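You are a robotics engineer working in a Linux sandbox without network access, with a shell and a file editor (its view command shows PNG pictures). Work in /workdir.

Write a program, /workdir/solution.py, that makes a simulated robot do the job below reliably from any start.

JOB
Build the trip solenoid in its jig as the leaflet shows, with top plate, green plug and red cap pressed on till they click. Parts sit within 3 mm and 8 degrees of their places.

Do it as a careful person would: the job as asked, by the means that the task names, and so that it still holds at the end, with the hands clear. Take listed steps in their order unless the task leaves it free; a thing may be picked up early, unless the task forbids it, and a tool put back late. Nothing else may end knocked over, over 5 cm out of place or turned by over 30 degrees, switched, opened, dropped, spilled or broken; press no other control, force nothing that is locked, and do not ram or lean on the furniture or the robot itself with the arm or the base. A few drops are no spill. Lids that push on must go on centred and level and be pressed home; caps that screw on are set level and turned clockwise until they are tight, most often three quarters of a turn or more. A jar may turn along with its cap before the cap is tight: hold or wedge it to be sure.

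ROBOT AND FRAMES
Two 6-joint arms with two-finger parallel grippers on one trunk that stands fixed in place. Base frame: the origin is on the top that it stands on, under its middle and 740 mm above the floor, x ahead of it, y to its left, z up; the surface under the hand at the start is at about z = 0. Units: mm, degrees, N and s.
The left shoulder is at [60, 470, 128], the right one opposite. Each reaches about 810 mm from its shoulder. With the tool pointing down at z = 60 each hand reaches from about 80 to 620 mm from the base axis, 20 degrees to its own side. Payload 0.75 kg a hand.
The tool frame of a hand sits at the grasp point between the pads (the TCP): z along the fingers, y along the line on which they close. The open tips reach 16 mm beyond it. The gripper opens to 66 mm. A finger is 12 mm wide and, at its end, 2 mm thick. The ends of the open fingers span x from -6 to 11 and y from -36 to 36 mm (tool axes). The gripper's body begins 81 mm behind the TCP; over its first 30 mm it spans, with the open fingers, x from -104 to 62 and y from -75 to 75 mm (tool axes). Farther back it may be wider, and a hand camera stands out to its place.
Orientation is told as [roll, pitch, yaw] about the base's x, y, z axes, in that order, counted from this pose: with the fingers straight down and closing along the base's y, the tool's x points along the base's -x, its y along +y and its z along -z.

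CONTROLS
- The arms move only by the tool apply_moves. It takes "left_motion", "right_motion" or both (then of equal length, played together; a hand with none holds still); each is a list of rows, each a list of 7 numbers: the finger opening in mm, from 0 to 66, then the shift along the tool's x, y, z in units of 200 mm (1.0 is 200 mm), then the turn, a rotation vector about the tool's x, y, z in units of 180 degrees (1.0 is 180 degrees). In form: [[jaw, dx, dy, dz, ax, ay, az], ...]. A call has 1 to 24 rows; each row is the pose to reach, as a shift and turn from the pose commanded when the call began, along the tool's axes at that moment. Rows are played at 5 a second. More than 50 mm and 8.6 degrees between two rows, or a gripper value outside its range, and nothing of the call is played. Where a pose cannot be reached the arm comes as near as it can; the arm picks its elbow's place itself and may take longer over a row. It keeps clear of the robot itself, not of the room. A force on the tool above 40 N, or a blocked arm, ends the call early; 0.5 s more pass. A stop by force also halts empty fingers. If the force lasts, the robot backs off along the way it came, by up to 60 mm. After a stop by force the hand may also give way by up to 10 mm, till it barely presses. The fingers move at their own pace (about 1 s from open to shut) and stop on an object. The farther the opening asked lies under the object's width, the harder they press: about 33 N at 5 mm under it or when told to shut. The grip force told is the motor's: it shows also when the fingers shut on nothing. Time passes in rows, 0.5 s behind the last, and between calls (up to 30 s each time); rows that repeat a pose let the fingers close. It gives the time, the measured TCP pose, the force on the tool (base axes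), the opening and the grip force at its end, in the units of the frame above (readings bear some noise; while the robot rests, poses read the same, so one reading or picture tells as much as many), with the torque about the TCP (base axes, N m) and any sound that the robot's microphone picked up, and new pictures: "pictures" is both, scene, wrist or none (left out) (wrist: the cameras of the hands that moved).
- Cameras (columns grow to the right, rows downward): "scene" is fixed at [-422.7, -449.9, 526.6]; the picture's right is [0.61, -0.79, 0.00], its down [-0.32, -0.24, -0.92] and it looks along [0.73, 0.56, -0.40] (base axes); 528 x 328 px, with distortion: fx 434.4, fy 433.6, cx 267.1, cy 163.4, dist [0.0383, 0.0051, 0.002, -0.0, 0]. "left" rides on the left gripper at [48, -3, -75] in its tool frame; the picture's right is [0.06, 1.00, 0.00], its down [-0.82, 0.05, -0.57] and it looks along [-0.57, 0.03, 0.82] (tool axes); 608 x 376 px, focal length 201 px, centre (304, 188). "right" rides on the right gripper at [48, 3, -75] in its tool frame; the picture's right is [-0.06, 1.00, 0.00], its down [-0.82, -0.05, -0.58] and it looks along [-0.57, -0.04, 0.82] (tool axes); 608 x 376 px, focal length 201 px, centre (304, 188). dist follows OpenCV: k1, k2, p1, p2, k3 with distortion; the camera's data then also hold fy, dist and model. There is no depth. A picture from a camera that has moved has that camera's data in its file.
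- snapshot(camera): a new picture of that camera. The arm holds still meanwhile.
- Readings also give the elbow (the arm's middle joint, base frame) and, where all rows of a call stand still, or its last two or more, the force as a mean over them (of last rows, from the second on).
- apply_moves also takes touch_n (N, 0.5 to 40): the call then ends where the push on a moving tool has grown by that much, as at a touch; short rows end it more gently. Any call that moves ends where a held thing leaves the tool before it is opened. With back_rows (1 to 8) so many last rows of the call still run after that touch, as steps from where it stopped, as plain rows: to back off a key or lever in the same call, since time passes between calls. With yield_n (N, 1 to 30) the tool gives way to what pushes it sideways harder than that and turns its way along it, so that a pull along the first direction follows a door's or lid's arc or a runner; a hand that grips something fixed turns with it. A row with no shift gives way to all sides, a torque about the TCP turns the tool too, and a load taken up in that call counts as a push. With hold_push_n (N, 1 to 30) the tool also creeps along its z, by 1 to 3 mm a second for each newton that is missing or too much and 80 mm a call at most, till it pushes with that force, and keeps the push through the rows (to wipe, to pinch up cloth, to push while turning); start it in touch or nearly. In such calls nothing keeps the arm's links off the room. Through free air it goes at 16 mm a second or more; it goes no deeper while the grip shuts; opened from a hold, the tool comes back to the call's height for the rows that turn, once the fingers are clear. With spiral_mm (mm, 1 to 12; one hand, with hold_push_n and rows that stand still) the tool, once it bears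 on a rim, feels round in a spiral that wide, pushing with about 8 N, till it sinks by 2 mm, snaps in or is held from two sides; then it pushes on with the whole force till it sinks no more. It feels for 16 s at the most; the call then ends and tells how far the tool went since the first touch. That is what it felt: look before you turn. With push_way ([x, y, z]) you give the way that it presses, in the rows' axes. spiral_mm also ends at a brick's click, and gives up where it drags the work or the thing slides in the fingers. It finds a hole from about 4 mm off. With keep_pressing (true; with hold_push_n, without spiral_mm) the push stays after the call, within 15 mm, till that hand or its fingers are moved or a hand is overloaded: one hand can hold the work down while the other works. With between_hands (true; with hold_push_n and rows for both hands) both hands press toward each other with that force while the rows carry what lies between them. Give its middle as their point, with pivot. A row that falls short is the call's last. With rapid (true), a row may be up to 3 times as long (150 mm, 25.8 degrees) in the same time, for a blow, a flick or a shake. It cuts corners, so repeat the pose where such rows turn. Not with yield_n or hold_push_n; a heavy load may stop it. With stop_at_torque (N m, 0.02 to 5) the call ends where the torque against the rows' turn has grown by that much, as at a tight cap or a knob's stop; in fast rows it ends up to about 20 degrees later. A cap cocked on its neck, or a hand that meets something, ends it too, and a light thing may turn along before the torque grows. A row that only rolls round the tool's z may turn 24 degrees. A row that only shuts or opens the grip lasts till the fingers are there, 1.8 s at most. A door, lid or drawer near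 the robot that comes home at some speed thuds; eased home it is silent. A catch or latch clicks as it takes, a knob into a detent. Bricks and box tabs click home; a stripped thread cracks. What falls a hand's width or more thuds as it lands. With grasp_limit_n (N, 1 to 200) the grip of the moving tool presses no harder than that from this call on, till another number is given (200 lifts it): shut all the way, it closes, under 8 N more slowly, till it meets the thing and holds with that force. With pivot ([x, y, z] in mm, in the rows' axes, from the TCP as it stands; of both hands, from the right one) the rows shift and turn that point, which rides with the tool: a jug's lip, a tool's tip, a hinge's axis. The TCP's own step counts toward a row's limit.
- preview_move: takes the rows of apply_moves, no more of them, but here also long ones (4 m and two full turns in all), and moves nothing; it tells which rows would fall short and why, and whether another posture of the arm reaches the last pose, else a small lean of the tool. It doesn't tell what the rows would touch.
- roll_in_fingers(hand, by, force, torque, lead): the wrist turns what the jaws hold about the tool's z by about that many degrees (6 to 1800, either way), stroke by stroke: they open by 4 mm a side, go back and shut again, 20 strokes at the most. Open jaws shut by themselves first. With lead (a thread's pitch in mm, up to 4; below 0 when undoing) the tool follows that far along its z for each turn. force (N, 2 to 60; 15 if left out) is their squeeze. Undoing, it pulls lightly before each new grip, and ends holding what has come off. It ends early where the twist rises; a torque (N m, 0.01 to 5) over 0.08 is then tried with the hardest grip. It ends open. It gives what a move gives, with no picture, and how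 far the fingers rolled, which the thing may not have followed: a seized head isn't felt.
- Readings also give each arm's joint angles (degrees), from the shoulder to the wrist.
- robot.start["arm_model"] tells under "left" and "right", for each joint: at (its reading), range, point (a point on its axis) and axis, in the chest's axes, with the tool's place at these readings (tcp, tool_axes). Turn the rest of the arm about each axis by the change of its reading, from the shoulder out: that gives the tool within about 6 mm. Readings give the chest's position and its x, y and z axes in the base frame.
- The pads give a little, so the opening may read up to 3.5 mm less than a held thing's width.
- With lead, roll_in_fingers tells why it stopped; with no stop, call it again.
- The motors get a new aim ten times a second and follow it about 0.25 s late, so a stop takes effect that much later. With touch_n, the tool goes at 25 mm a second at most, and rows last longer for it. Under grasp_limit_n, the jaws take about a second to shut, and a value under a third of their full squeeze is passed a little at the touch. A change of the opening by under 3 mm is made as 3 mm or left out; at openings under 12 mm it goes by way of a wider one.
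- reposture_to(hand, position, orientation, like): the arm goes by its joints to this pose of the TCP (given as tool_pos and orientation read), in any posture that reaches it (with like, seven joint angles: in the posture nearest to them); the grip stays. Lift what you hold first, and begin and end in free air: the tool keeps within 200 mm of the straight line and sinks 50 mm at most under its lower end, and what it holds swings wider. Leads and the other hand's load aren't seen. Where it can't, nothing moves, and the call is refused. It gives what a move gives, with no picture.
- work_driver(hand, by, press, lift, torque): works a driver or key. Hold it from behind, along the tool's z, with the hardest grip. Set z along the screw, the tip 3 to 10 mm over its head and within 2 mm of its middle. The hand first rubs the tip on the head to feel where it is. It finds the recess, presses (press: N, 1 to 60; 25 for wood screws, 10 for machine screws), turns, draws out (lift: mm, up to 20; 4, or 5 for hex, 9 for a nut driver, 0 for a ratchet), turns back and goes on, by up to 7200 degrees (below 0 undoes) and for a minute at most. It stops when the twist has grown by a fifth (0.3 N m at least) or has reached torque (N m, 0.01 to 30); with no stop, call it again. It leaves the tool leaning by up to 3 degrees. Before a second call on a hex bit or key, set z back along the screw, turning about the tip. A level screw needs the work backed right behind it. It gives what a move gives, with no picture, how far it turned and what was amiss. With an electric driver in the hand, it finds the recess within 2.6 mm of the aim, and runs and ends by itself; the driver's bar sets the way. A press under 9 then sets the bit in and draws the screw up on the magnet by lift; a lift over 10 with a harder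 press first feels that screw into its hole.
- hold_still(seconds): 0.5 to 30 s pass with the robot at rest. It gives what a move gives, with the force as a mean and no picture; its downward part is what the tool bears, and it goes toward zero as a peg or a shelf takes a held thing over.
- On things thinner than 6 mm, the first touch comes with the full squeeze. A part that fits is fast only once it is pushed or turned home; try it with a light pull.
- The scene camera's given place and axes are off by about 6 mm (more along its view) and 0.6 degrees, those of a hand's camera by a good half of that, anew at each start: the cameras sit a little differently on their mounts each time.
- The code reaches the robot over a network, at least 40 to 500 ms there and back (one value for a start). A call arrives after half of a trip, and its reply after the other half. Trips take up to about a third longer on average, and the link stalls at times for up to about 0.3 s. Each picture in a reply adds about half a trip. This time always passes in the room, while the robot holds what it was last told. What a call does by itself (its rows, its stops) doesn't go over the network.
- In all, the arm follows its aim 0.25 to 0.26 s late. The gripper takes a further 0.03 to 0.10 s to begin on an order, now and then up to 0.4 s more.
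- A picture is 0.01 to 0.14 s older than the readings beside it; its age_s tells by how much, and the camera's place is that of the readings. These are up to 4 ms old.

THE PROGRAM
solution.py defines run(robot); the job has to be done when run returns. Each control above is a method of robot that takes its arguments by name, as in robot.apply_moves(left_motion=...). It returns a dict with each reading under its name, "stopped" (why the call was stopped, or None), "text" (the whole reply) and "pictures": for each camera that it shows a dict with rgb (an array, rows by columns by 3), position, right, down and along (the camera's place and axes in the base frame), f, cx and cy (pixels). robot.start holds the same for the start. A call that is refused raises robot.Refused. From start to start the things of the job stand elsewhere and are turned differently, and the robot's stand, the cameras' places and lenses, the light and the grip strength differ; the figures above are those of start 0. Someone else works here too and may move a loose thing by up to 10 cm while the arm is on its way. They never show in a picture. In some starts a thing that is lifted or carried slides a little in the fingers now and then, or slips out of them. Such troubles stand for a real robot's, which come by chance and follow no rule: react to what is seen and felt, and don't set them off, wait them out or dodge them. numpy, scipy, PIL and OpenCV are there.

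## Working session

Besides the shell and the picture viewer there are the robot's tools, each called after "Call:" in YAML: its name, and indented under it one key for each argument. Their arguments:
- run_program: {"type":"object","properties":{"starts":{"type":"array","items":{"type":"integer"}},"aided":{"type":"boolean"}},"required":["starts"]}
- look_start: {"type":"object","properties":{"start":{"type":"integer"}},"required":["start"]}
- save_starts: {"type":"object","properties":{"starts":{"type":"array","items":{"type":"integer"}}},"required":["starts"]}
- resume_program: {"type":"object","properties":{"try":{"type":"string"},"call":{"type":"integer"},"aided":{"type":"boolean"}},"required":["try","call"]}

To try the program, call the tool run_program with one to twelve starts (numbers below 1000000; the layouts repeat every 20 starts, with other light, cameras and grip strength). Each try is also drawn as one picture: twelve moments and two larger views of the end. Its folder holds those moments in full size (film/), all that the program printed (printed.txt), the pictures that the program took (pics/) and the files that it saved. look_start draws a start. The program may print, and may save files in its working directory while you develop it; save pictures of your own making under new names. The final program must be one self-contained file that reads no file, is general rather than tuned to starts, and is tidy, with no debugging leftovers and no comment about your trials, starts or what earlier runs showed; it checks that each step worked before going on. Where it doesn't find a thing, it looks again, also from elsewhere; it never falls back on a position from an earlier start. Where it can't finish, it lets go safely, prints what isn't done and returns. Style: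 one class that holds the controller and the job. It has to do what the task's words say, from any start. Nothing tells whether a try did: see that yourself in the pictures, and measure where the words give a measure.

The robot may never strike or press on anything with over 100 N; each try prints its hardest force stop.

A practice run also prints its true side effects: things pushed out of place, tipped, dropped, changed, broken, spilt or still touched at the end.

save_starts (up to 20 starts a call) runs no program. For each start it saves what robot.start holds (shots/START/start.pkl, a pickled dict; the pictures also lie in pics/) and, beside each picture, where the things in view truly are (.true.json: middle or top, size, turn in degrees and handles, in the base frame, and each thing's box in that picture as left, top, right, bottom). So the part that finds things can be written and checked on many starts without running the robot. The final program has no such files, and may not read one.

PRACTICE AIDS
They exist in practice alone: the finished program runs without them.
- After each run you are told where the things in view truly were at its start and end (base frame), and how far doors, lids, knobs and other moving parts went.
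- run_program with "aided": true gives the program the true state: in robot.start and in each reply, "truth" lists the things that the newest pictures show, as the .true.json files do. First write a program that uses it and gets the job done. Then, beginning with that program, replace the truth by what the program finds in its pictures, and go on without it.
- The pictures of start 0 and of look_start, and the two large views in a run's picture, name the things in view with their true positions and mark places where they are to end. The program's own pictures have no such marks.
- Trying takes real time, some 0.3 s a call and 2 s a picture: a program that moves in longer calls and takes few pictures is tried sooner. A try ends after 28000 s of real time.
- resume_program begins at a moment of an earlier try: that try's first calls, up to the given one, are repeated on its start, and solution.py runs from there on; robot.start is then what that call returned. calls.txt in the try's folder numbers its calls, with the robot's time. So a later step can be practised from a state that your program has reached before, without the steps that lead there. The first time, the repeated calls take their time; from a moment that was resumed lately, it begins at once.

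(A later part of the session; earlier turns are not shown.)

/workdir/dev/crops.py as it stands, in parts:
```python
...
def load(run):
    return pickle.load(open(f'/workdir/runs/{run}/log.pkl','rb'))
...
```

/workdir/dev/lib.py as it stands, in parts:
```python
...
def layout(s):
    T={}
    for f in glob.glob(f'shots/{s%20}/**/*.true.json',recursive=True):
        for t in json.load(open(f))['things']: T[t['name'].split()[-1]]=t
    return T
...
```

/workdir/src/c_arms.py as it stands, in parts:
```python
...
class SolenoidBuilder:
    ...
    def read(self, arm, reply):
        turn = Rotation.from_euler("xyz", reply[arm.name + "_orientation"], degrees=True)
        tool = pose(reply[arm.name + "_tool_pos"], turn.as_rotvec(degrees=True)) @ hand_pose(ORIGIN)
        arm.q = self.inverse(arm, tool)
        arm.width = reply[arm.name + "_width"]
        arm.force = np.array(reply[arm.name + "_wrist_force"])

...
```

```bash
cd /workdir && cat src/e_find.py dev/rec.py dev/t1.py dev/lib.py
```

```text
    # ---------------------------------------------------------------------- finding things

    def find_jig(self, arm, shots):
        """Finds the jig by its orange plate and calibrates this arm on it."""
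        tries = [(pixels, place, shot) for shot in shots
                 for place, area, pixels in self.blobs(self.view(shot), [ORANGE], 8, 31) if area > 2000]
        guesses = []
        for _, place, shot in tries:
            guess = pose(place * (1, 1, 0))
            score, shift, shown = self.likeness(self.view(shot), placed(JIG, guess), 48)
            guesses.append((score, pose(shift) @ guess, shot))
        for _, guess, first in sorted(guesses, key=lambda item: -item[0])[:4]:
            if self.sight_jig(first, guess=guess, slack=5) is not None:
                break
        else:
            return False
        self.jig = guess if self.jig is None else self.jig
        self.calibrate_joints()
        for shot in sorted(shots, key=lambda other: abs(other.q - first.q).sum())[1:]:
            if self.likeness(self.view(shot), placed(JIG, self.jig), 18)[0] > 0.5:
                if self.sight_jig(shot, slack=2) is not None:
                    self.calibrate_joints()
        return True

    def find_leaflet(self, shots):
        """Finds the leaflet's foot as the oblong where the mat is never seen."""
        cells = grid(300, 600, 0, 4) + 500 * X
        seen = np.array([self.labels_at(view, self.project(view, cells)) for view in map(self.view, shots)])
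        free = np.where((seen == MAT).any(0), 1, np.where((seen == PALE).any(0), -1, 0))
        free = free.reshape(151, 301).astype("f4")
        best = (0.0, None)
        for yaw in range(-36, 37, 2):
            x, y, _ = carry(pose(turn=-yaw * Z), grid(200, 260, 0, 4)).T
            inner = (x > 0) & (x < 70) & (abs(y) < 210)
            outer = (x > -24) & (x < 70) & (abs(y) < 250) & ~inner
            kernel = outer / outer.sum() - inner / inner.sum()
            scores = cv2.filter2D(free, -1, kernel.reshape(101, 131), borderType=cv2.BORDER_CONSTANT)
            if scores.max() > best[0]:
                best = (scores.max(), pose(cells[scores.argmax()], yaw * Z))
        self.leaflet = best[1] if best[0] > 1 else None
        return best[0]

    def fixtures(self):
        shape = POLE + sum((drum(125, (0, 110), DARK, x=arm.shoulder[0], y=arm.shoulder[1]) for arm in self.arms), [])
        if self.jig is not None:
            shape = shape + placed(solids(self.assembly()), self.jig)
        return shape if self.leaflet is None else shape + placed(LEAFLET, self.leaflet)

    def scenery(self, but=None):
        """All that is known to stand on the table."""
        return sum((placed(solids(PARTS[name].shape), where) for name, where in self.loose.items() if name != but),
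                   self.fixtures())

    @staticmethod
    def resting(part, down, step=15):
        """The poses at the origin in which a part rests with this direction of its own down."""
        turn = swing(down, -Z)
        turn[2, 3] = -carry(turn, corners_of(part.shape))[:, 2].min()
        span = 360 if abs(down[2]) < 1 else 360 / part.turns if part.turns else 1
        return [pose(turn=yaw * Z) @ turn for yaw in np.arange(0, span, step)]

    def candidates(self, part, views, rests):
        """Where the part may lie, as (score, pose), the likeliest first."""
        colours, key, (least, most) = part.key
        seeds = [(pixels, place, view) for view in views
                 for place, area, pixels in self.blobs(view, colours, min(key[2], 20), 3) if least < area < most]
        found, tried = [], []
        for _, place, view in sorted(seeds, key=lambda seed: norm(seed[1] - seed[2].camera[:3, 3])):
            if sum(norm(place - other) < 20 for other in tried) > 1 or distance(view.blockers, place[None]) < 3:
                continue
            tried.append(place)
            eye, best = view.camera[:3, 3], (0.0, None)
            for start in (start for down in rests for start in self.resting(part, down)):
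                mark = carry(start, key)
                guess = pose(eye + (place - eye) * (mark[2] - eye[2]) / (place[2] - eye[2]) - mark) @ start
                score, shift, _ = self.likeness(view, placed(solids(part.shape), guess), 0.4 * np.sqrt(most))
                best = max(best, (score, pose(shift) @ guess), key=lambda item: item[0])
            shape = placed(solids(part.shape), best[1]) if best[0] > 0.35 else None
            if shape and distance(view.blockers, np.array([item.corners.mean(0) for item in shape]) * (1, 1, 0) + 4 * Z) > 4:
                scores, _, shown = zip(*(self.likeness(other, shape, 12) for other in views))
                found.append((np.dot(scores, shown) / (sum(shown) + 30), best[1]))
        return sorted(found, key=lambda item: -item[0])

import pickle, time, os, sys
np.set_printoptions(precision=2, suppress=True, linewidth=200)
class Rec:
    def __init__(s, robot):
        s.r = robot; s.start = robot.start; s.Refused = robot.Refused; s.log = [dict(robot.start)]
    def __getattr__(s, name):
        def call(**kw):
            res = getattr(s.r, name)(**kw); s.log.append({**res, 'call': name, 'args': kw}); return res
        return call
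    def save(s): pickle.dump(s.log, open('log.pkl', 'wb'))
def run(robot):
    robot = Rec(robot); j = SolenoidBuilder(robot)
    def go(arm, T, picture=False):
        j.slide(arm, T, 35, picture)
    for arm in j.arms:
        p = j.tool(arm)[:3, 3]
        go(arm, hand_pose((230, p[1], 240))); go(arm, hand_pose((230, arm.side * 400, 240)))
    for arm in j.arms:
        for y, pitch, yaw in ((360, 25, 0), (360, 0, 0), (360, -25, 0), (130, -25, 0), (130, 0, 0), (130, 25, 0), (130, 0, -60), (200, -20, -90)):
            go(arm, hand_pose((230, arm.side * y, 220), arm.side * yaw, pitch), True)
        go(arm, hand_pose((230, arm.side * 400, 240)))
    robot.save()
import pickle,glob,json,sys,time,numpy as np
from PIL import Image, ImageDraw
np.set_printoptions(precision=2, suppress=True, linewidth=200)
import os; os.chdir('/workdir')
exec(''.join(open(f).read() for f in sorted(glob.glob('/workdir/src/*.py'))))
def load(run): return pickle.load(open(glob.glob(f'/workdir/runs/{run}/log.pkl')[0],'rb'))
def layout(s):
    T={}
    for f in glob.glob(f'shots/{s%20}/**/*.true.json',recursive=True):
        for t in json.load(open(f))['things']: T[t['name'].split()[-1]]=t
    return T
def shots_of(j,log):
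    out=[]
    for k,r in enumerate(log):
        for a in j.arms:
            if a.name+'_tool_pos' in r and a.name in r.get('pictures',{}):
                j.read(a,r); s=j.shot(a,r); s.k=k; s.reply=r; out.append(s)
    return out
def sheet(ims,cols,out='pics/m.png'):
    ims=[Image.fromarray(i) if isinstance(i,np.ndarray) else i for i in ims]
    W=max(i.width for i in ims);H=max(i.height for i in ims)
    M=Image.new('RGB',(W*cols,H*((len(ims)+cols-1)//cols)))
    for i,im in enumerate(ims): M.paste(im,((i%cols)*W,(i//cols)*H))
    M.save(out)
SURV=sorted(x.split('/')[1] for x in glob.glob('runs/01[01]_start*'))
PAL=np.array([[40,60,120],[255,0,0],[0,255,0],[255,255,0],[255,140,0],[0,0,0],[230,230,230],[90,0,90]],'u1')
def overlay(j,view,shape,half=None,size=400,centre=None,labels=False):
    P,uv,n=j.outline(view,shape)
    off,g=j.nearest_edges(j.tones(view.shot),uv,n,1.5) if len(uv) else ([],[])
    if not len(uv): half=half or 150; centre=(304,188) if centre is None else centre
    u,v=(uv.max(0)+uv.min(0))/2 if centre is None else centre
    half=half or (uv.max(0)-uv.min(0)).max()*.65+4; sc=size/2/half
    M=np.array([[-sc,0,(u+half)*sc],[0,-sc,(v+half)*sc]],float)
    src=PAL[j.labels(view.shot)] if labels else (255*(view.shot.rgb/255.)**.75).astype('uint8')
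    im=cv2.warpAffine(src,M,(size,size),flags=cv2.INTER_CUBIC)
    for p,o,gg in zip(uv,off,g):
        a=M@[*p,1]; cv2.circle(im,(int(a[0]*16),int(a[1]*16)),13,(0,255,0) if abs(o)<.7 and gg>.017 else (255,0,255),-1,cv2.LINE_AA,4)
    return im
def txt(im,t):
    cv2.putText(im,str(t),(3,13),0,.45,(0,0,0),3,cv2.LINE_AA); cv2.putText(im,str(t),(3,13),0,.45,(255,255,0),1,cv2.LINE_AA); return im
def surveyed(run,use=range(9),verbose=False):
    log=load(run); j=SolenoidBuilder(Record(start=log[0])); S=shots_of(j,log)[2:]
    S=[s for i,s in enumerate(S) if i%8 in use]
    for a in j.arms:
        sh=[s for s in S if s.arm is a]; j.calibrate_mount(a,sh[:3]); ok=j.find_jig(a,sh)
        if verbose: print('  ',ok,a.offsets,[(round(s.found.support,2),s.found.count) for s in sh if hasattr(s,'found')])
    return j,S,log
def surveys():
    for run,(arms,jig,leaf,S,T,st) in pickle.load(open('dev/surv.pkl','rb')).items():
        j=SolenoidBuilder(Record(start=st)); j.arms,j.jig,j.leaflet=arms,jig,leaf; yield run,j,S,T
```

View /workdir/start0/pics/000_scene.png

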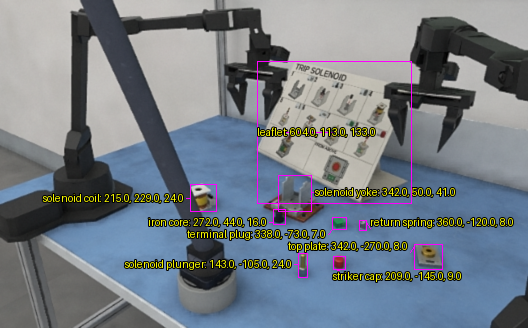

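```bash
cd /workdir && ls runs && ls runs/005_start0 runs/005_start0/pics | head -60 && cat > dev/show_layouts.py <<'EOF'
exec(open('/workdir/dev/lib.py').read())
for s in range(20):
    T=layout(s)
    print(s, ' | '.join(f"{k[:5]} {v.get('middle',v.get('top'))[0]:.0f},{v.get('middle',v.get('top'))[1]:.0f}" for k,v in T.items()))
print(layout(0))
EOF
python dev/show_layouts.py
```

```text
002_start1
003_start0
004_start0
005_start0
006_start15
006_start6
006_start8
007_start0
008_start0
009_start0
010_start0
011_start21
011_start22
011_start24
011_start27
011_start29
011_start32
011_start33
011_start34
011_start35
011_start36
011_start37
011_start39
runs/005_start0:
calls.txt
film
film.png
log.pkl
pics
printed.txt
solution.py

runs/005_start0/pics:
000_left.json
000_left.png
000_right.json
000_right.png
000_scene.json
000_scene.png
005_left.json
005_left.png
008_left.json
008_left.png
011_left.json
011_left.png
013_left.json
013_left.png
018_left.json
018_left.png
021_left.json
021_left.png
023_left.json
023_left.png
026_left.json
026_left.png
028_left.json
028_left.png
033_left.json
033_left.png
035_left.json
035_left.png
038_left.json
038_left.png
041_left.json
041_left.png
043_left.json
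043_left.png
048_left.json
048_left.png
051_left.json
051_left.png
053_left.json
053_left.png
056_left.json
056_left.png
058_left.json
058_left.png
063_left.json
063_left.png
066_left.json
066_left.png
071_left.json
071_left.pngTraceback (most recent call last):
  File "/workdir/dev/show_layouts.py", line 4, in <module>
    print(s, ' | '.join(f"{k[:5]} {v.get('middle',v.get('top'))[0]:.0f},{v.get('middle',v.get('top'))[1]:.0f}" for k,v in T.items()))
             ~~~~~~~~~~^^^^^^^^^^^^^^^^^^^^^^^^^^^^^^^^^^^^^^^^^^^^^^^^^^^^^^^^^^^^^^^^^^^^^^^^^^^^^^^^^^^^^^^^^^^^^^^^^^^^^^^^^^^^^
  File "/workdir/dev/show_layouts.py", line 4, in <genexpr>
    print(s, ' | '.join(f"{k[:5]} {v.get('middle',v.get('top'))[0]:.0f},{v.get('middle',v.get('top'))[1]:.0f}" for k,v in T.items()))
                                   ~~~~~~~~~~~~~~~~~~~~~~~~~~~~^^^
TypeError: 'NoneType' object is not subscriptable
```

```bash
cd /workdir && cat > dev/show_layouts.py <<'EOF'
exec(open('/workdir/dev/lib.py').read())
print(layout(0))
for s in range(20):
    T=layout(s)
    def P(v):
        for k in ('middle','top','position','centre','at'):
            if k in v: return v[k]
        return [x for x in v.values() if isinstance(x,list)][0]
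    print(s, ' | '.join(f"{k[:5]} {P(v)[0]:.0f},{P(v)[1]:.0f}" for k,v in sorted(T.items())))
EOF
python dev/show_layouts.py; cat dev/mont.py; cat runs/005_start0/calls.txt | head -20
```

```text
{'core': {'name': 'iron core', 'centre': [272.0, 44.0, 16.0], 'size': [26.0, 26.0, 31.0], 'yaw': -66.0, 'tilt': 0, 'foot_top_z': [0.0, 31.0], 'box': [215, 31, 239, 57]}, 'spring': {'name': 'return spring', 'centre': [360.0, -120.0, 8.0], 'size': [14.0, 14.0, 16.0], 'yaw': -20.0, 'tilt': 0, 'foot_top_z': [0.0, 16.0], 'box': [110, 100, 128, 112]}, 'coil': {'name': 'solenoid coil', 'centre': [215.0, 229.0, 24.0], 'size': [42.0, 60.0, 48.0], 'yaw': 73.0, 'tilt': 0, 'foot_top_z': [0.0, 48.0], 'box': [365, 0, 424, 38]}, 'plunger': {'name': 'solenoid plunger', 'centre': [143.0, -105.0, 24.0], 'size': [16.0, 16.0, 48.0], 'yaw': 98.0, 'tilt': 0, 'foot_top_z': [0.0, 48.0]}, 'plate': {'name': 'top plate', 'centre': [342.0, -270.0, 8.0], 'size': [66.0, 42.0, 16.0], 'yaw': 27.0, 'tilt': 0, 'foot_top_z': [0.0, 16.0], 'box': [0, 56, 42, 109]}, 'plug': {'name': 'terminal plug', 'centre': [338.0, -73.0, 7.0], 'size': [22.0, 13.0, 22.0], 'yaw': -34.0, 'tilt': 90, 'foot_top_z': [0.0, 13.0], 'box': [135, 80, 161, 105]}, 'cap': {'name': 'striker cap', 'centre': [209.0, -145.0, 9.0], 'size': [20.0, 20.0, 18.0], 'yaw': 147.0, 'tilt': 0, 'foot_top_z': [0.0, 18.0]}, 'yoke': {'name': 'solenoid yoke', 'centre': [342.0, 50.0, 41.0], 'size': [54.0, 67.0, 65.0], 'yaw': -90.0, 'tilt': 0, 'foot_top_z': [8.0, 73.0], 'box': [197, 77, 256, 141]}, 'leaflet': {'name': 'leaflet', 'centre': [604.0, 113.0, 133.0], 'size': [420.0, 193.0, 265.0], 'yaw': -105.0, 'tilt': 0, 'foot_top_z': [0.0, 265.0], 'box': [104, 184, 387, 376]}}
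0 cap 209,-145 | coil 215,229 | core 272,44 | leafl 604,113 | plate 342,-270 | plug 338,-73 | plung 143,-105 | sprin 360,-120 | yoke 342,50
1 cap 203,-162 | coil 393,-152 | core 322,-225 | leafl 580,-152 | plate 282,68 | plug 300,-323 | plung 454,47 | sprin 451,-54 | yoke 342,-50
2 cap 279,-60 | coil 150,153 | core 110,66 | leafl 443,58 | plate 174,-142 | plug 69,-135 | plung 130,-40 | sprin 201,-65 | yoke 192,50
3 cap 417,191 | coil 312,199 | core 149,104 | leafl 572,102 | plate 105,-124 | plug 274,-36 | plung 293,130 | sprin 337,121 | yoke 342,50
4 cap 315,45 | coil 194,274 | core 179,149 | leafl 470,108 | plate 196,-123 | plug 249,146 | plung 287,-105 | sprin 130,-70 | yoke 242,50
5 cap 144,-157 | coil 249,-24 | core 373,36 | leafl 567,101 | plate 355,-65 | plug 301,-156 | plung 356,-138 | sprin 189,315 | yoke 292,100
6 cap 200,-10 | coil 201,176 | core 348,-21 | leafl 550,-17 | plate 216,-147 | plug 253,-62 | plung 313,231 | sprin 146,73 | yoke 292,50
7 cap 234,-74 | coil 155,91 | core 152,-17 | leafl 587,-4 | plate 375,-103 | plug 313,147 | plung 420,50 | sprin 414,336 | yoke 342,50
8 cap 303,-203 | coil 265,254 | core 105,74 | leafl 556,-40 | plate 323,-111 | plug 211,81 | plung 133,-150 | sprin 217,147 | yoke 292,0
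9 cap 316,-153 | coil 403,216 | core 385,138 | leafl 615,59 | plate 405,-116 | plug 198,-207 | plung 329,-101 | sprin 244,110 | yoke 342,50
10 cap 274,-228 | coil 133,211 | core 394,145 | leafl 540,65 | plate 155,38 | plug 166,117 | plung 294,251 | sprin 299,371 | yoke 292,100
11 cap 271,54 | coil 326,229 | core 255,126 | leafl 612,115 | plate 402,-42 | plug 202,24 | plung 280,194 | sprin 376,297 | yoke 342,100
12 cap 168,-189 | coil 380,185 | core 361,92 | leafl 594,-81 | plate 128,-261 | plug 355,-260 | plung 276,112 | sprin 284,-49 | yoke 342,-50
13 cap 110,123 | coil 286,210 | core 204,187 | leafl 492,141 | plate 300,-105 | plug 320,91 | plung 8,116 | sprin 162,-102
14 cap 430,-325 | coil 389,183 | core 422,-39 | leafl 594,-23 | plate 429,-410 | plug 267,-392 | plung 211,-190 | sprin 281,-146 | yoke 342,-100
15 cap 490,-197 | coil 303,205 | core 106,-14 | leafl 509,108 | plate 193,-108 | plug 293,89 | plung 385,-168 | sprin 227,64 | yoke 292,0
16 cap 158,-102 | coil 398,453 | core 181,285 | plate 274,-17 | plug 426,-214 | plung 452,171 | sprin 360,198
17 cap 144,-129 | coil 121,72 | core 121,1 | leafl 452,-3 | plate 215,-139 | plug 254,-30 | plung 180,-30 | sprin 165,-81 | yoke 242,50
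18 cap 280,-75 | coil 266,147 | core 238,-14 | leafl 588,15 | plate 397,-65 | plug 189,98 | plung 285,-135 | sprin 328,173 | yoke 342,50
19 cap 191,-271 | coil 95,138 | core 111,-153 | leafl 456,-125 | plate 244,-210 | plug 174,-339 | plung 301,-119 | sprin 183,-160 | yoke 242,-100
import sys
from PIL import Image
out=sys.argv[1]; cols=int(sys.argv[2]); sc=float(sys.argv[3]); fs=sys.argv[4:]
ims=[Image.open(f).convert('RGB') for f in fs]
ims=[(im.rotate(180) if 'scene' not in f and 'film' not in f else im) for im,f in zip(ims,fs)]
ims=[im.resize((int(im.width*sc),int(im.height*sc)),Image.LANCZOS) for im in ims]
W=max(i.width for i in ims);H=max(i.height for i in ims)
M=Image.new('RGB',(W*cols,H*((len(ims)+cols-1)//cols)))
for i,im in enumerate(ims): M.paste(im,((i%cols)*W,(i//cols)*H))
M.save(out)
1 1.4 s apply_moves
2 2.4 s apply_moves
3 4.0 s apply_moves
4 5.0 s apply_moves
5 6.0 s apply_moves
6 8.0 s apply_moves
7 9.0 s apply_moves
8 11.0 s apply_moves
9 12.0 s apply_moves
10 14.1 s apply_moves
11 15.1 s apply_moves
12 16.1 s apply_moves
13 17.7 s apply_moves
14 18.9 s apply_moves
15 19.9 s apply_moves
16 21.9 s apply_moves
17 22.9 s apply_moves
18 24.9 s apply_moves
19 26.0 s apply_moves
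20 28.1 s apply_moves
```

```bash
cd /workdir && ls -la pics | head -40; ls runs/003_start0/pics runs/004_start0/pics | head -40
```

```text
total 7652
drwxr-xr-x 2 agent agent    4096 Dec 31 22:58 .
drwxr-xr-x 8 agent agent    4096 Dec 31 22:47 ..
-rw-r--r-- 1 agent agent  428680 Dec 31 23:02 m.png
-rw-r--r-- 1 agent agent 1026449 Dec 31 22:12 m1.png
-rw-r--r-- 1 agent agent 1397943 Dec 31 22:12 m2.png
-rw-r--r-- 1 agent agent 2443602 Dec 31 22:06 scenes0.png
-rw-r--r-- 1 agent agent 2519212 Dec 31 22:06 scenes1.png
runs/003_start0/pics:
000_left.json
000_left.png
000_right.json
000_right.png
000_scene.json
000_scene.png
002_left.json
002_left.png
003_left.json
003_left.png
004_left.json
004_left.png
006_left.json
006_left.png
007_left.json
007_left.png
008_left.json
008_left.png
009_left.json
009_left.png

runs/004_start0/pics:
000_left.json
000_left.png
000_right.json
000_right.png
000_scene.json
000_scene.png
005_left.json
005_left.png
007_left.json
007_left.png
009_left.json
009_left.png
012_left.json
012_left.png
014_left.json
014_left.png
017_left.json
```

```bash
cd /workdir && rm -f pics/m.png; ls runs/004_start0/pics/*left.png; python dev/mont.py pics/m.png 2 1.3 $(ls runs/004_start0/pics/*left.png | sed -n '2,5p')
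```

```text
runs/004_start0/pics/000_left.png
runs/004_start0/pics/005_left.png
runs/004_start0/pics/007_left.png
runs/004_start0/pics/009_left.png
runs/004_start0/pics/012_left.png
runs/004_start0/pics/014_left.png
runs/004_start0/pics/017_left.png
runs/004_start0/pics/019_left.png
runs/004_start0/pics/021_left.png
runs/004_start0/pics/024_left.png
runs/004_start0/pics/026_left.png
```

View /workdir/pics/m.png

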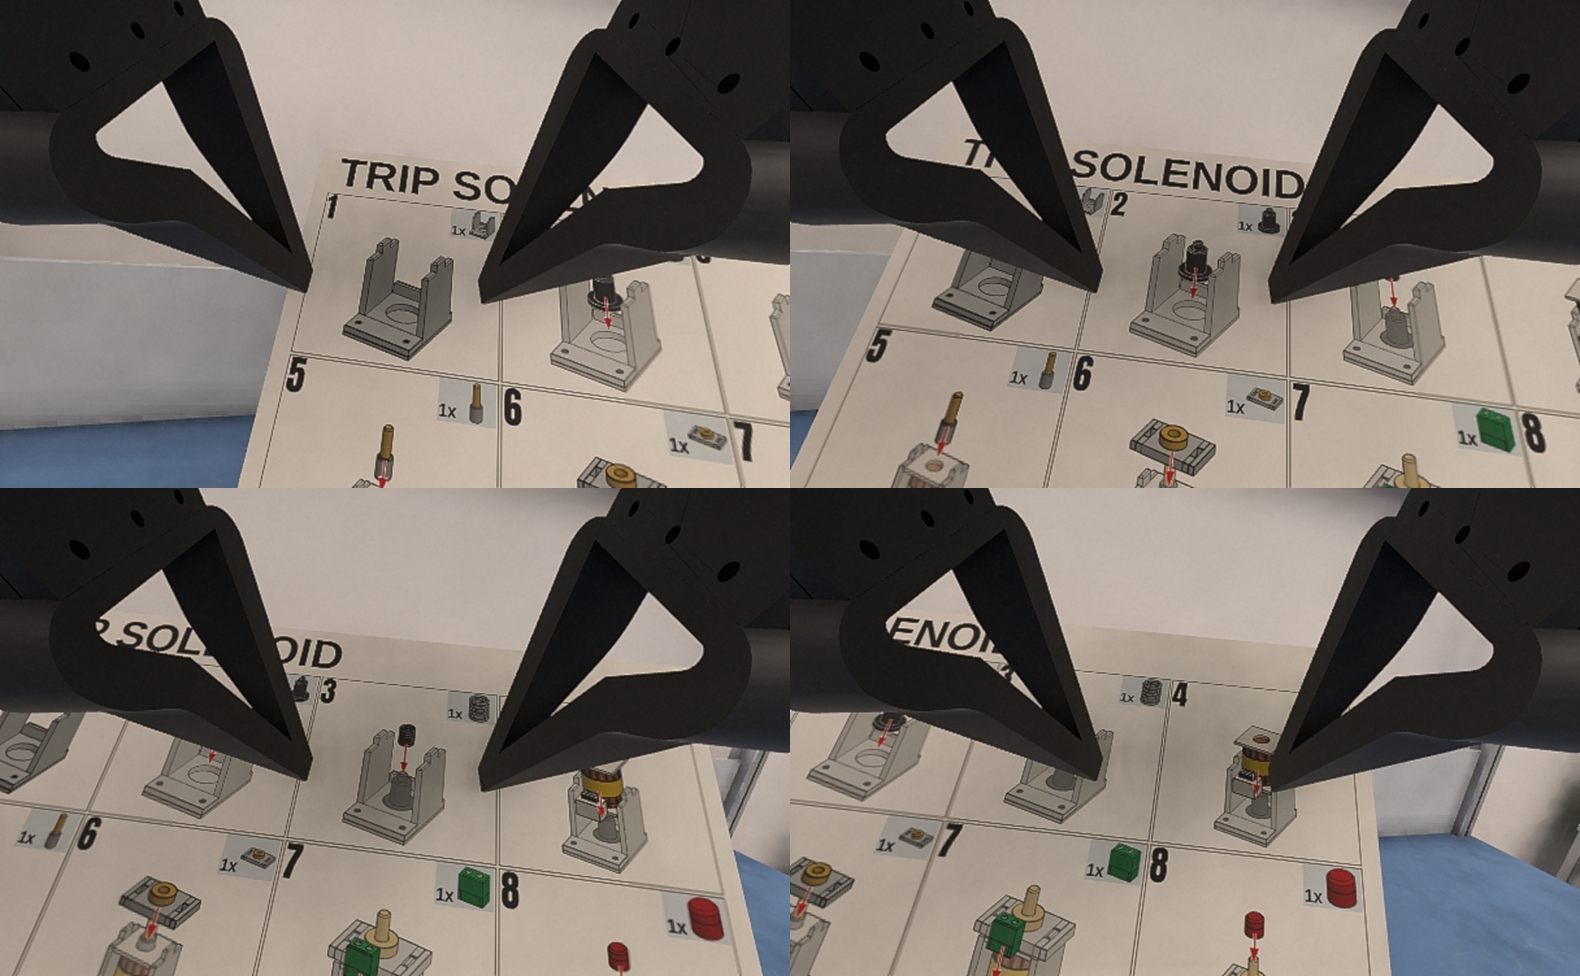

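```bash
cd /workdir && rm -f pics/m.png; cat dev/crops.py; python - <<'EOF'
import pickle
log=pickle.load(open('/workdir/runs/005_start0/log.pkl','rb'))
print(type(log), len(log))
print([ (i,r.get('tag')) for i,r in enumerate(log) if isinstance(r,dict) and r.get('pictures')][:60])
EOF
```

```text
import pickle,sys,numpy as np
from PIL import Image, ImageDraw
def load(run):
    return pickle.load(open(f'/workdir/runs/{run}/log.pkl','rb'))
def proj(p,X):
    d=np.asarray(X,float)-p['position']; z=d@p['along']
    return np.stack([p['cx']+p['f']*(d@p['right'])/z,p['cy']+p['f']*(d@p['down'])/z],-1)
def sheet(ims,cols,out):
    W=max(i.width for i in ims);H=max(i.height for i in ims)
    M=Image.new('RGB',(W*cols,H*((len(ims)+cols-1)//cols)))
    for i,im in enumerate(ims): M.paste(im,((i%cols)*W,(i//cols)*H))
    M.save(out)
if __name__=='__main__':
    log=load(sys.argv[1]); half=int(sys.argv[2]); sc=float(sys.argv[3]); cols=int(sys.argv[4]); names=sys.argv[5:]
    ims=[]
    for k,r in enumerate(log):
        if 'tag' in r and any(n in r['tag'][1] for n in names):
            p=r['pictures'][r['tag'][0]]
            t=[t for t in r['truth'] if t['name']==r['tag'][1]][0]
            u,v=proj(p,t['centre'])
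            im=Image.fromarray(p['rgb']).crop((int(u-half),int(v-half),int(u+half),int(v+half))).rotate(180).resize((int(2*half*sc),)*2,Image.LANCZOS)
            im=Image.fromarray((255*(np.asarray(im)/255.)**0.75).astype('uint8'))
            ImageDraw.Draw(im).text((2,2),str(k),fill=(255,255,0))
            ims.append(im)
    sheet(ims,cols,'/workdir/pics/m.png')
<class 'list'> 139
[(4, ('left', 'solenoid yoke')), (6, ('left', 'solenoid yoke')), (8, ('left', 'solenoid yoke')), (10, ('left', 'solenoid yoke')), (14, ('left', 'solenoid yoke')), (16, ('left', 'solenoid yoke')), (18, ('left', 'solenoid yoke')), (20, ('left', 'solenoid yoke')), (22, ('left', 'solenoid yoke')), (26, ('left', 'solenoid coil')), (28, ('left', 'solenoid coil')), (30, ('left', 'solenoid coil')), (32, ('left', 'solenoid coil')), (34, ('left', 'solenoid coil')), (38, ('left', 'solenoid coil')), (40, ('left', 'solenoid coil')), (42, ('left', 'solenoid coil')), (44, ('left', 'solenoid coil')), (46, ('left', 'solenoid coil')), (50, ('left', 'iron core')), (52, ('left', 'iron core')), (56, ('left', 'iron core')), (58, ('left', 'iron core')), (64, ('right', 'top plate')), (66, ('right', 'top plate')), (68, ('right', 'top plate')), (70, ('right', 'top plate')), (74, ('right', 'top plate')), (76, ('right', 'top plate')), (78, ('right', 'top plate')), (82, ('right', 'terminal plug')), (84, ('right', 'terminal plug')), (86, ('right', 'terminal plug')), (88, ('right', 'terminal plug')), (90, ('right', 'terminal plug')), (94, ('right', 'terminal plug')), (96, ('right', 'terminal plug')), (98, ('right', 'terminal plug')), (100, ('right', 'terminal plug')), (102, ('right', 'terminal plug')), (106, ('right', 'return spring')), (108, ('right', 'return spring')), (112, ('right', 'return spring')), (114, ('right',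 'return spring')), (118, ('right', 'striker cap')), (120, ('right', 'striker cap')), (124, ('right', 'striker cap')), (126, ('right', 'striker cap')), (130, ('right', 'solenoid plunger')), (132, ('right', 'solenoid plunger')), (136, ('right', 'solenoid plunger')), (138, ('right', 'solenoid plunger'))]
```

View /workdir/pics/m2.png

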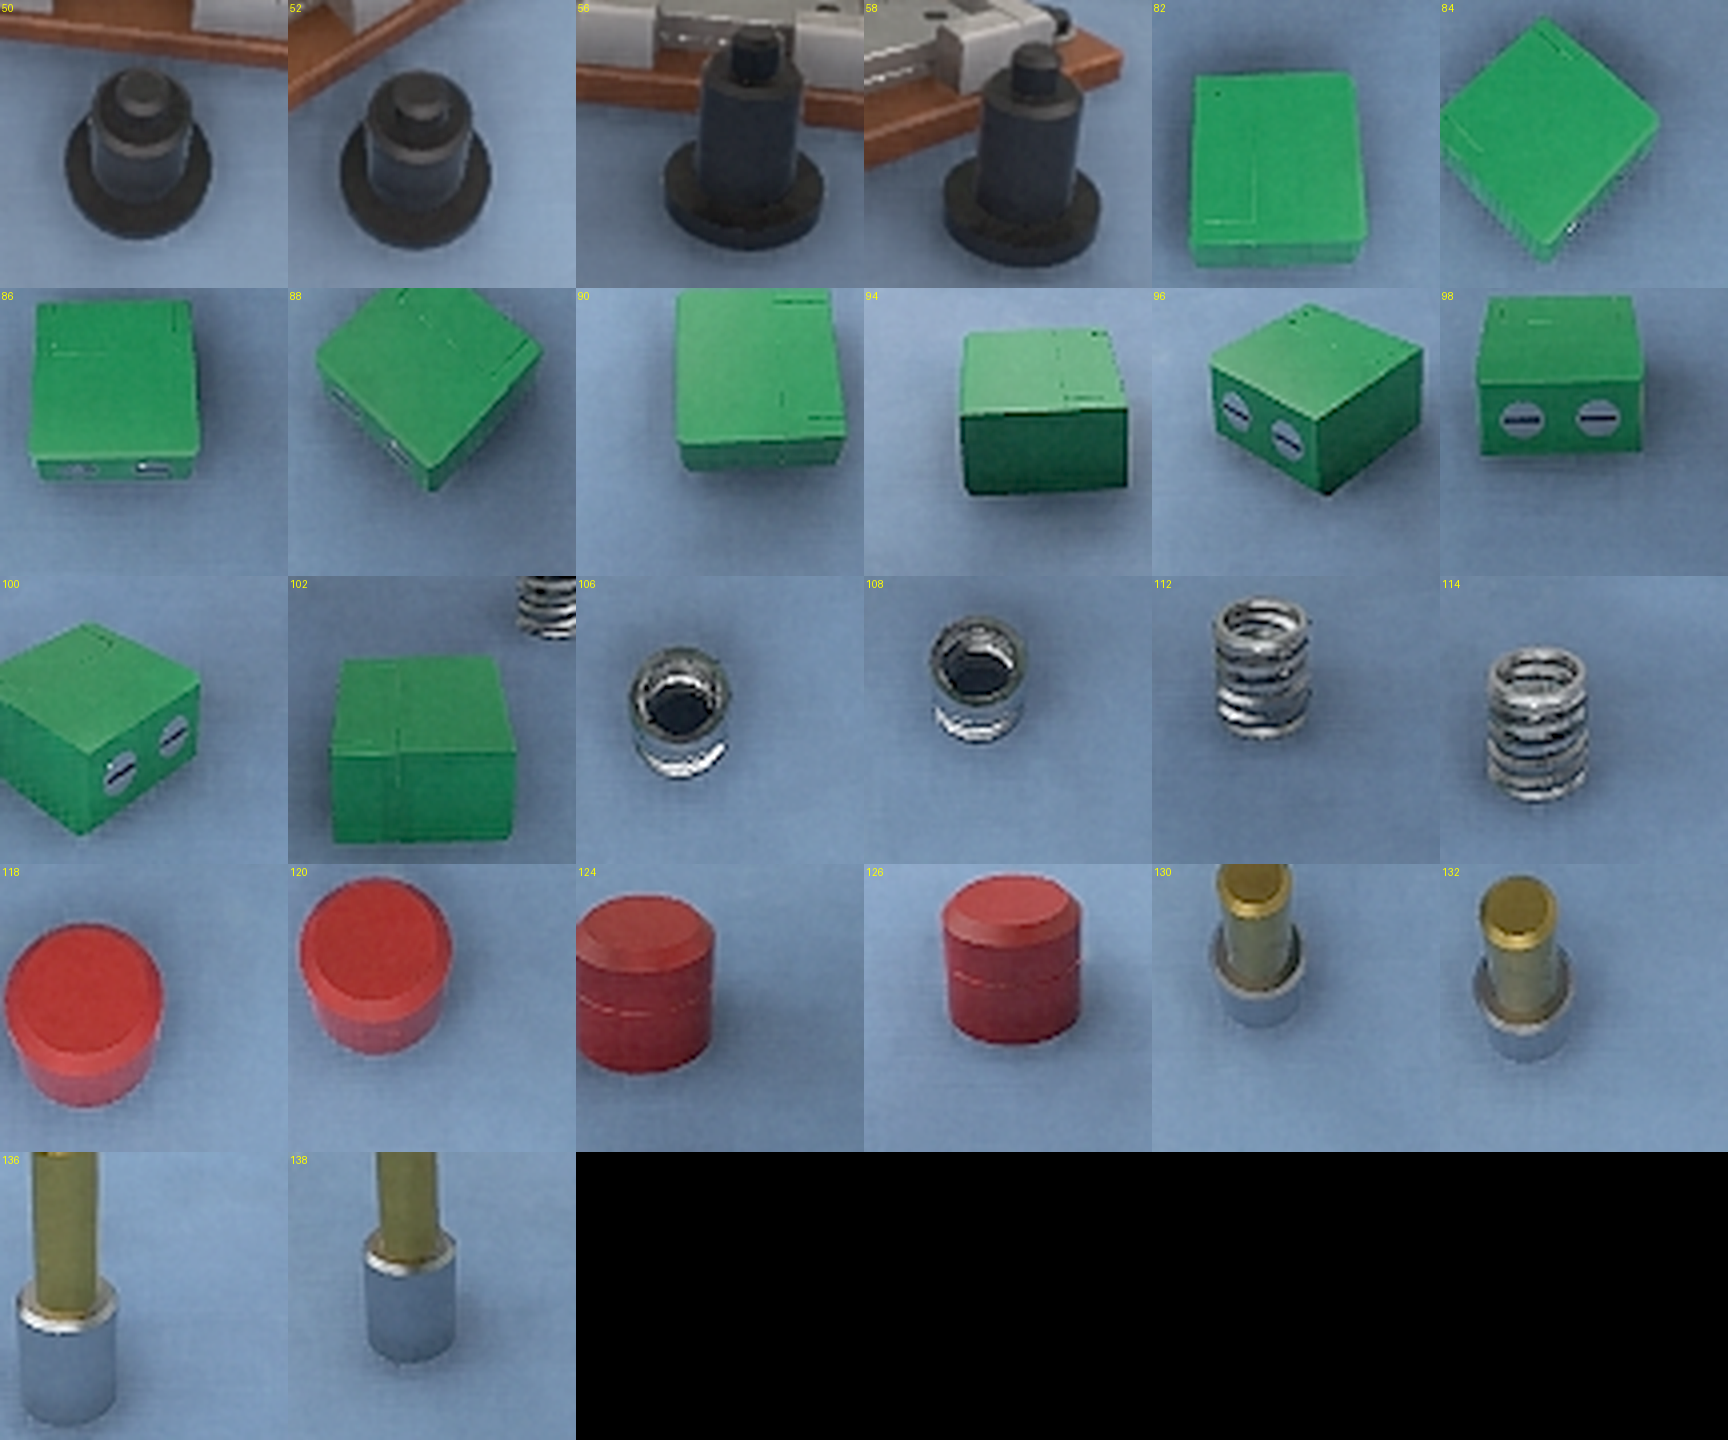

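```bash
cd /workdir
cat dev/e4.py | head -40; cat dev/an4.py; python - <<'EOF'
import pickle
log=pickle.load(open('/workdir/runs/011_start21/log.pkl','rb'))
print(log[3]['text']); print({k:v for k,v in log[3].items() if k not in('text','pictures','args')})
print(log[0]['arm_model']['left'])
EOF
```

```text
def run(robot):
    import os
    print(os.getcwd(), os.path.exists('/workdir/dev/base.py'))
    b=Bot(robot); h='left'; K=Kin(robot.start['arm_model'][h])
    def show(t):
        q=K.ik(*b.pose(h),np.array(b.last[h+'_joint angles'])[J6]); qc=K.ik(*b.cmd[h],q); print(t,'t',b.last['t'],'q',q.round(1),'cmd-q',(qc-q).round(2))
    r=robot.preview_move(left_motion=[[66,0,0,.2,0,0,0]]); print({k:v for k,v in r.items()})
    r=robot.preview_move(left_motion=[[66,0,0,.2,0,0,0],[66,1.2,-.6,.7,0,0,0],[66,-1.2,-1.6,.7,0,0,0]]); print(r['text'])
    def tour(name):
        for p,o in(([250,250,150],[0,0,0]),([250,250,100],[0,0,0]),([300,50,150],[0,0,-90]),([300,50,100],[0,0,-90]),([350,400,150],[0,0,40]),([350,400,100],[0,0,40])):
            b.move(h,p,rpy2R(o),step=20,settle=3); show(name)
    b.move('right',[300,-430,250],rpy2R([0,0,0]))
    tour('a')
    r=b.rec(robot.reposture_to(hand=h,position=[300,300,200],orientation=[0,0,0])); print(r['text']); b.cmd[h]=(np.array([300.,300,200]),rpy2R([0,0,0])); show('rep')
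    tour('b')
    r=b.rec(robot.reposture_to(hand=h,position=[350,400,110],orientation=[0,0,40])); b.cmd[h]=(np.array([350.,400,110]),rpy2R([0,0,40])); show('rep')
    tour('c')
    for x in(160,140,120,100,80):
      for yaw in(0,-90,-150,90):
        try:
            p0,Rc=b.cmd[h]; d=Rc.T@(np.array([x,0,30])-p0); rows=[]
            for f in(.25,.5,.75,1): rows.append([66.,*map(float,d*f/200),0.,0.,-(yaw-40)*f/180])
            print(x,yaw,robot.preview_move(left_motion=rows)['text'][:300])
        except robot.Refused as e: print('ref',e)
    b.save()
import sys; sys.path.insert(0,'dev')
from base import *; from kin import *; from edge0 import cam2Rt
from scipy.optimize import least_squares
np.set_printoptions(precision=2,suppress=True,linewidth=200)
D=pickle.load(open('dev/jigposes.pkl','rb'))
for (run,h),L in D.items():
    L=[l for l in L if l['q']>.5]; K=Kin(L[0]['am'])
    for l in L:
        p=np.array(l['r'][h+'_tool_pos']);R=rpy2R(l['r'][h+'_orientation']); l['qj']=K.ik(p,R,np.array(l['r'][h+'_joint angles'])[J6])
        l['C']=cam2Rt(l['p'])[0].T; l['mR']=R.T@l['C']; l['mp']=R.T@(l['p']['position']-p)
    mR=Rot.from_matrix([l['mR'] for l in L]).mean().as_matrix(); mp=np.mean([l['mp'] for l in L],0)
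    E=np.array([np.r_[Rot.from_matrix(l['R'].T@l['C'].T).as_rotvec(degrees=True),l['pos']-l['p']['position']] for l in L])
    print(run,h,len(L),'q',np.mean([l['q'] for l in L]).round(2),'raw err mean',E.mean(0),'sd',E.std(0))
    def res(x):
        o=[]
        for l in L:
            p,R,_,_=K.fk(l['qj']+x[:6]); C=R@Rot.from_rotvec(x[6:9],degrees=True).as_matrix()@mR; c=p+R@(mp+x[9:12])
            o.append(np.r_[Rot.from_matrix(l['R'].T@C.T).as_rotvec(degrees=True)*3,(l['pos']-c)])
        return np.r_[np.ravel(o),x[:6]/2,x[6:9]/.3,x[9:]/2]
    r=least_squares(res,np.zeros(12),loss='soft_l1'); e=r.fun[:-12].reshape(-1,6)/[3,3,3,1,1,1]
    print('   ',r.x,'resid sd',e.std(0))
    if len(sys.argv)>1 and run=='006_start15' and h=='left':
        for l,ee in zip(L,e): print(ee,l['qj'],round(l['q'],2))
t: 8.7
left_tool_pos: [227.8, 403.2, 245.1]
left_orientation: [-1.4, -0.5, -0.2]
left_wrist_force: [4.9, -2.7, 4.5]
left_moment: [0.04, 0.11, 0.03]
left_width: 65.9
left_grasp_force: 0.1
left_joint angles: [20.4, -34.4, 0.0, 117.6, 1.1, 96.0, 20.4]
left_elbow: [-53.1, 512.0, 408.8]
right_tool_pos: [229.4, -257.4, 239.9]
right_orientation: [0.0, -0.2, -0.2]
right_wrist_force: [4.9, 6.3, 2.2]
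right_moment: [0.09, 0.01, 0.01]
right_width: 65.9
right_grasp_force: 0.0
right_joint angles: [51.5, -16.5, 0.0, 105.2, -0.1, 91.3, 51.7]
right_elbow: [42.2, -492.1, 433.2]
right joints allow a turn about the tool's z of: [120.0, -220.0]
chest position: [0.0, -0.1, 128.1]
chest axes: [[1.0, 0.0, 0.0], [0.0, 1.0, 0.0], [0.0, 0.0, 1.0]]
{'stopped': None, 't': 8.7, 'left_tool_pos': [227.8, 403.2, 245.1], 'left_orientation': [-1.4, -0.5, -0.2], 'left_wrist_force': [4.9, -2.7, 4.5], 'left_moment': [0.04, 0.11, 0.03], 'left_width': 65.9, 'left_grasp_force': 0.1, 'left_joint angles': [20.4, -34.4, 0.0, 117.6, 1.1, 96.0, 20.4], 'left_elbow': [-53.1, 512.0, 408.8], 'right_tool_pos': [229.4, -257.4, 239.9], 'right_orientation': [0.0, -0.2, -0.2], 'right_wrist_force': [4.9, 6.3, 2.2], 'right_moment': [0.09, 0.01, 0.01], 'right_width': 65.9, 'right_grasp_force': 0.0, 'right_joint angles': [51.5, -16.5, 0.0, 105.2, -0.1, 91.3, 51.7], 'right_elbow': [42.2, -492.1, 433.2], "right joints allow a turn about the tool's z of": [120.0, -220.0], 'chest position': [0.0, -0.1, 128.1], 'chest axes': [[1.0, 0.0, 0.0], [0.0, 1.0, 0.0], [0.0, 0.0, 1.0]], 'truth': [{'name': 'iron core', 'centre': [322.0, -225.0, 16.0], 'size': [26.0, 26.0, 31.0], 'yaw': 76.0, 'tilt': 0, 'foot_top_z': [0.0, 31.0]}, {'name': 'return spring', 'centre': [451.0, -54.0, 8.0], 'size': [14.0, 14.0, 16.0], 'yaw': 118.0, 'tilt': 0, 'foot_top_z': [0.0, 16.0]}, {'name': 'solenoid coil', 'centre': [393.0, -152.0, 24.0], 'size': [42.0, 60.0, 48.0], 'yaw': -98.0, 'tilt': 0, 'foot_top_z': [0.0, 48.0]}, {'name': 'solenoid plunger', 'centre': [454.0, 47.0, 24.0], 'size': [16.0, 16.0, 48.0], 'yaw': -45.0, 'tilt': 0, 'foot_top_z': [0.0, 48.0]}, {'name': 'top plate', 'centre': [282.0, 68.0, 8.0], 'size': [66.0, 42.0, 16.0], 'yaw': 133.0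, 'tilt': 0, 'foot_top_z': [0.0, 16.0]}, {'name': 'terminal plug', 'centre': [300.0, -323.0, 7.0], 'size': [22.0, 13.0, 22.0], 'yaw': 109.0, 'tilt': 90, 'foot_top_z': [0.0, 13.0]}, {'name': 'striker cap', 'centre': [203.0, -162.0, 9.0], 'size': [20.0, 20.0, 18.0], 'yaw': 32.0, 'tilt': 0, 'foot_top_z': [0.0, 18.0]}, {'name': 'solenoid yoke', 'centre': [342.0, -50.0, 41.0], 'size': [54.0, 67.0, 65.0], 'yaw': -90.0, 'tilt': 0, 'foot_top_z': [8.0, 73.0]}, {'name': 'leaflet', 'centre': [580.0, -152.0, 133.0], 'size': [420.0, 193.0, 265.0], 'yaw': -90.0, 'tilt': 0, 'foot_top_z': [0.0, 265.0]}], 'call': 'apply_moves'}
{'at': [63.48, 40.61, 0.0, 27.47, 0.03, 112.82, 63.4], 'range': [[-175.0, 175.0], [-104.0, 70.0], [0.0, 0.0], [2.0, 178.0], [-175.0, 175.0], [-105.0, 126.0], [-175.0, 175.0]], 'point': [[60.0, 470.0, -48.0], [60.0, 470.0, 0.0], [60.0, 470.0, 0.0], [167.4, 254.8, 189.0], [250.3, 88.8, 263.7], [291.7, 5.8, 301.0], [290.9, 7.3, 196.3]], 'axis': [[0.0, 0.0, -1.0], [0.8948, 0.4466, 0.0], [0.0, 0.0, 0.0], [0.8948, 0.4466, 0.0], [-0.4143, 0.8301, -0.3732], [0.8948, 0.4464, -0.0005], [0.0075, -0.0139, 0.9999]], 'slides': [False, False, False, False, False, False, False], 'tcp': [290.3, 8.6, 101.3], 'tool_axes': [[-1.0, 0.0008, 0.0067], [0.0009, 0.9999, 0.0139], [-0.0067, 0.0139, -0.9999]]}
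```

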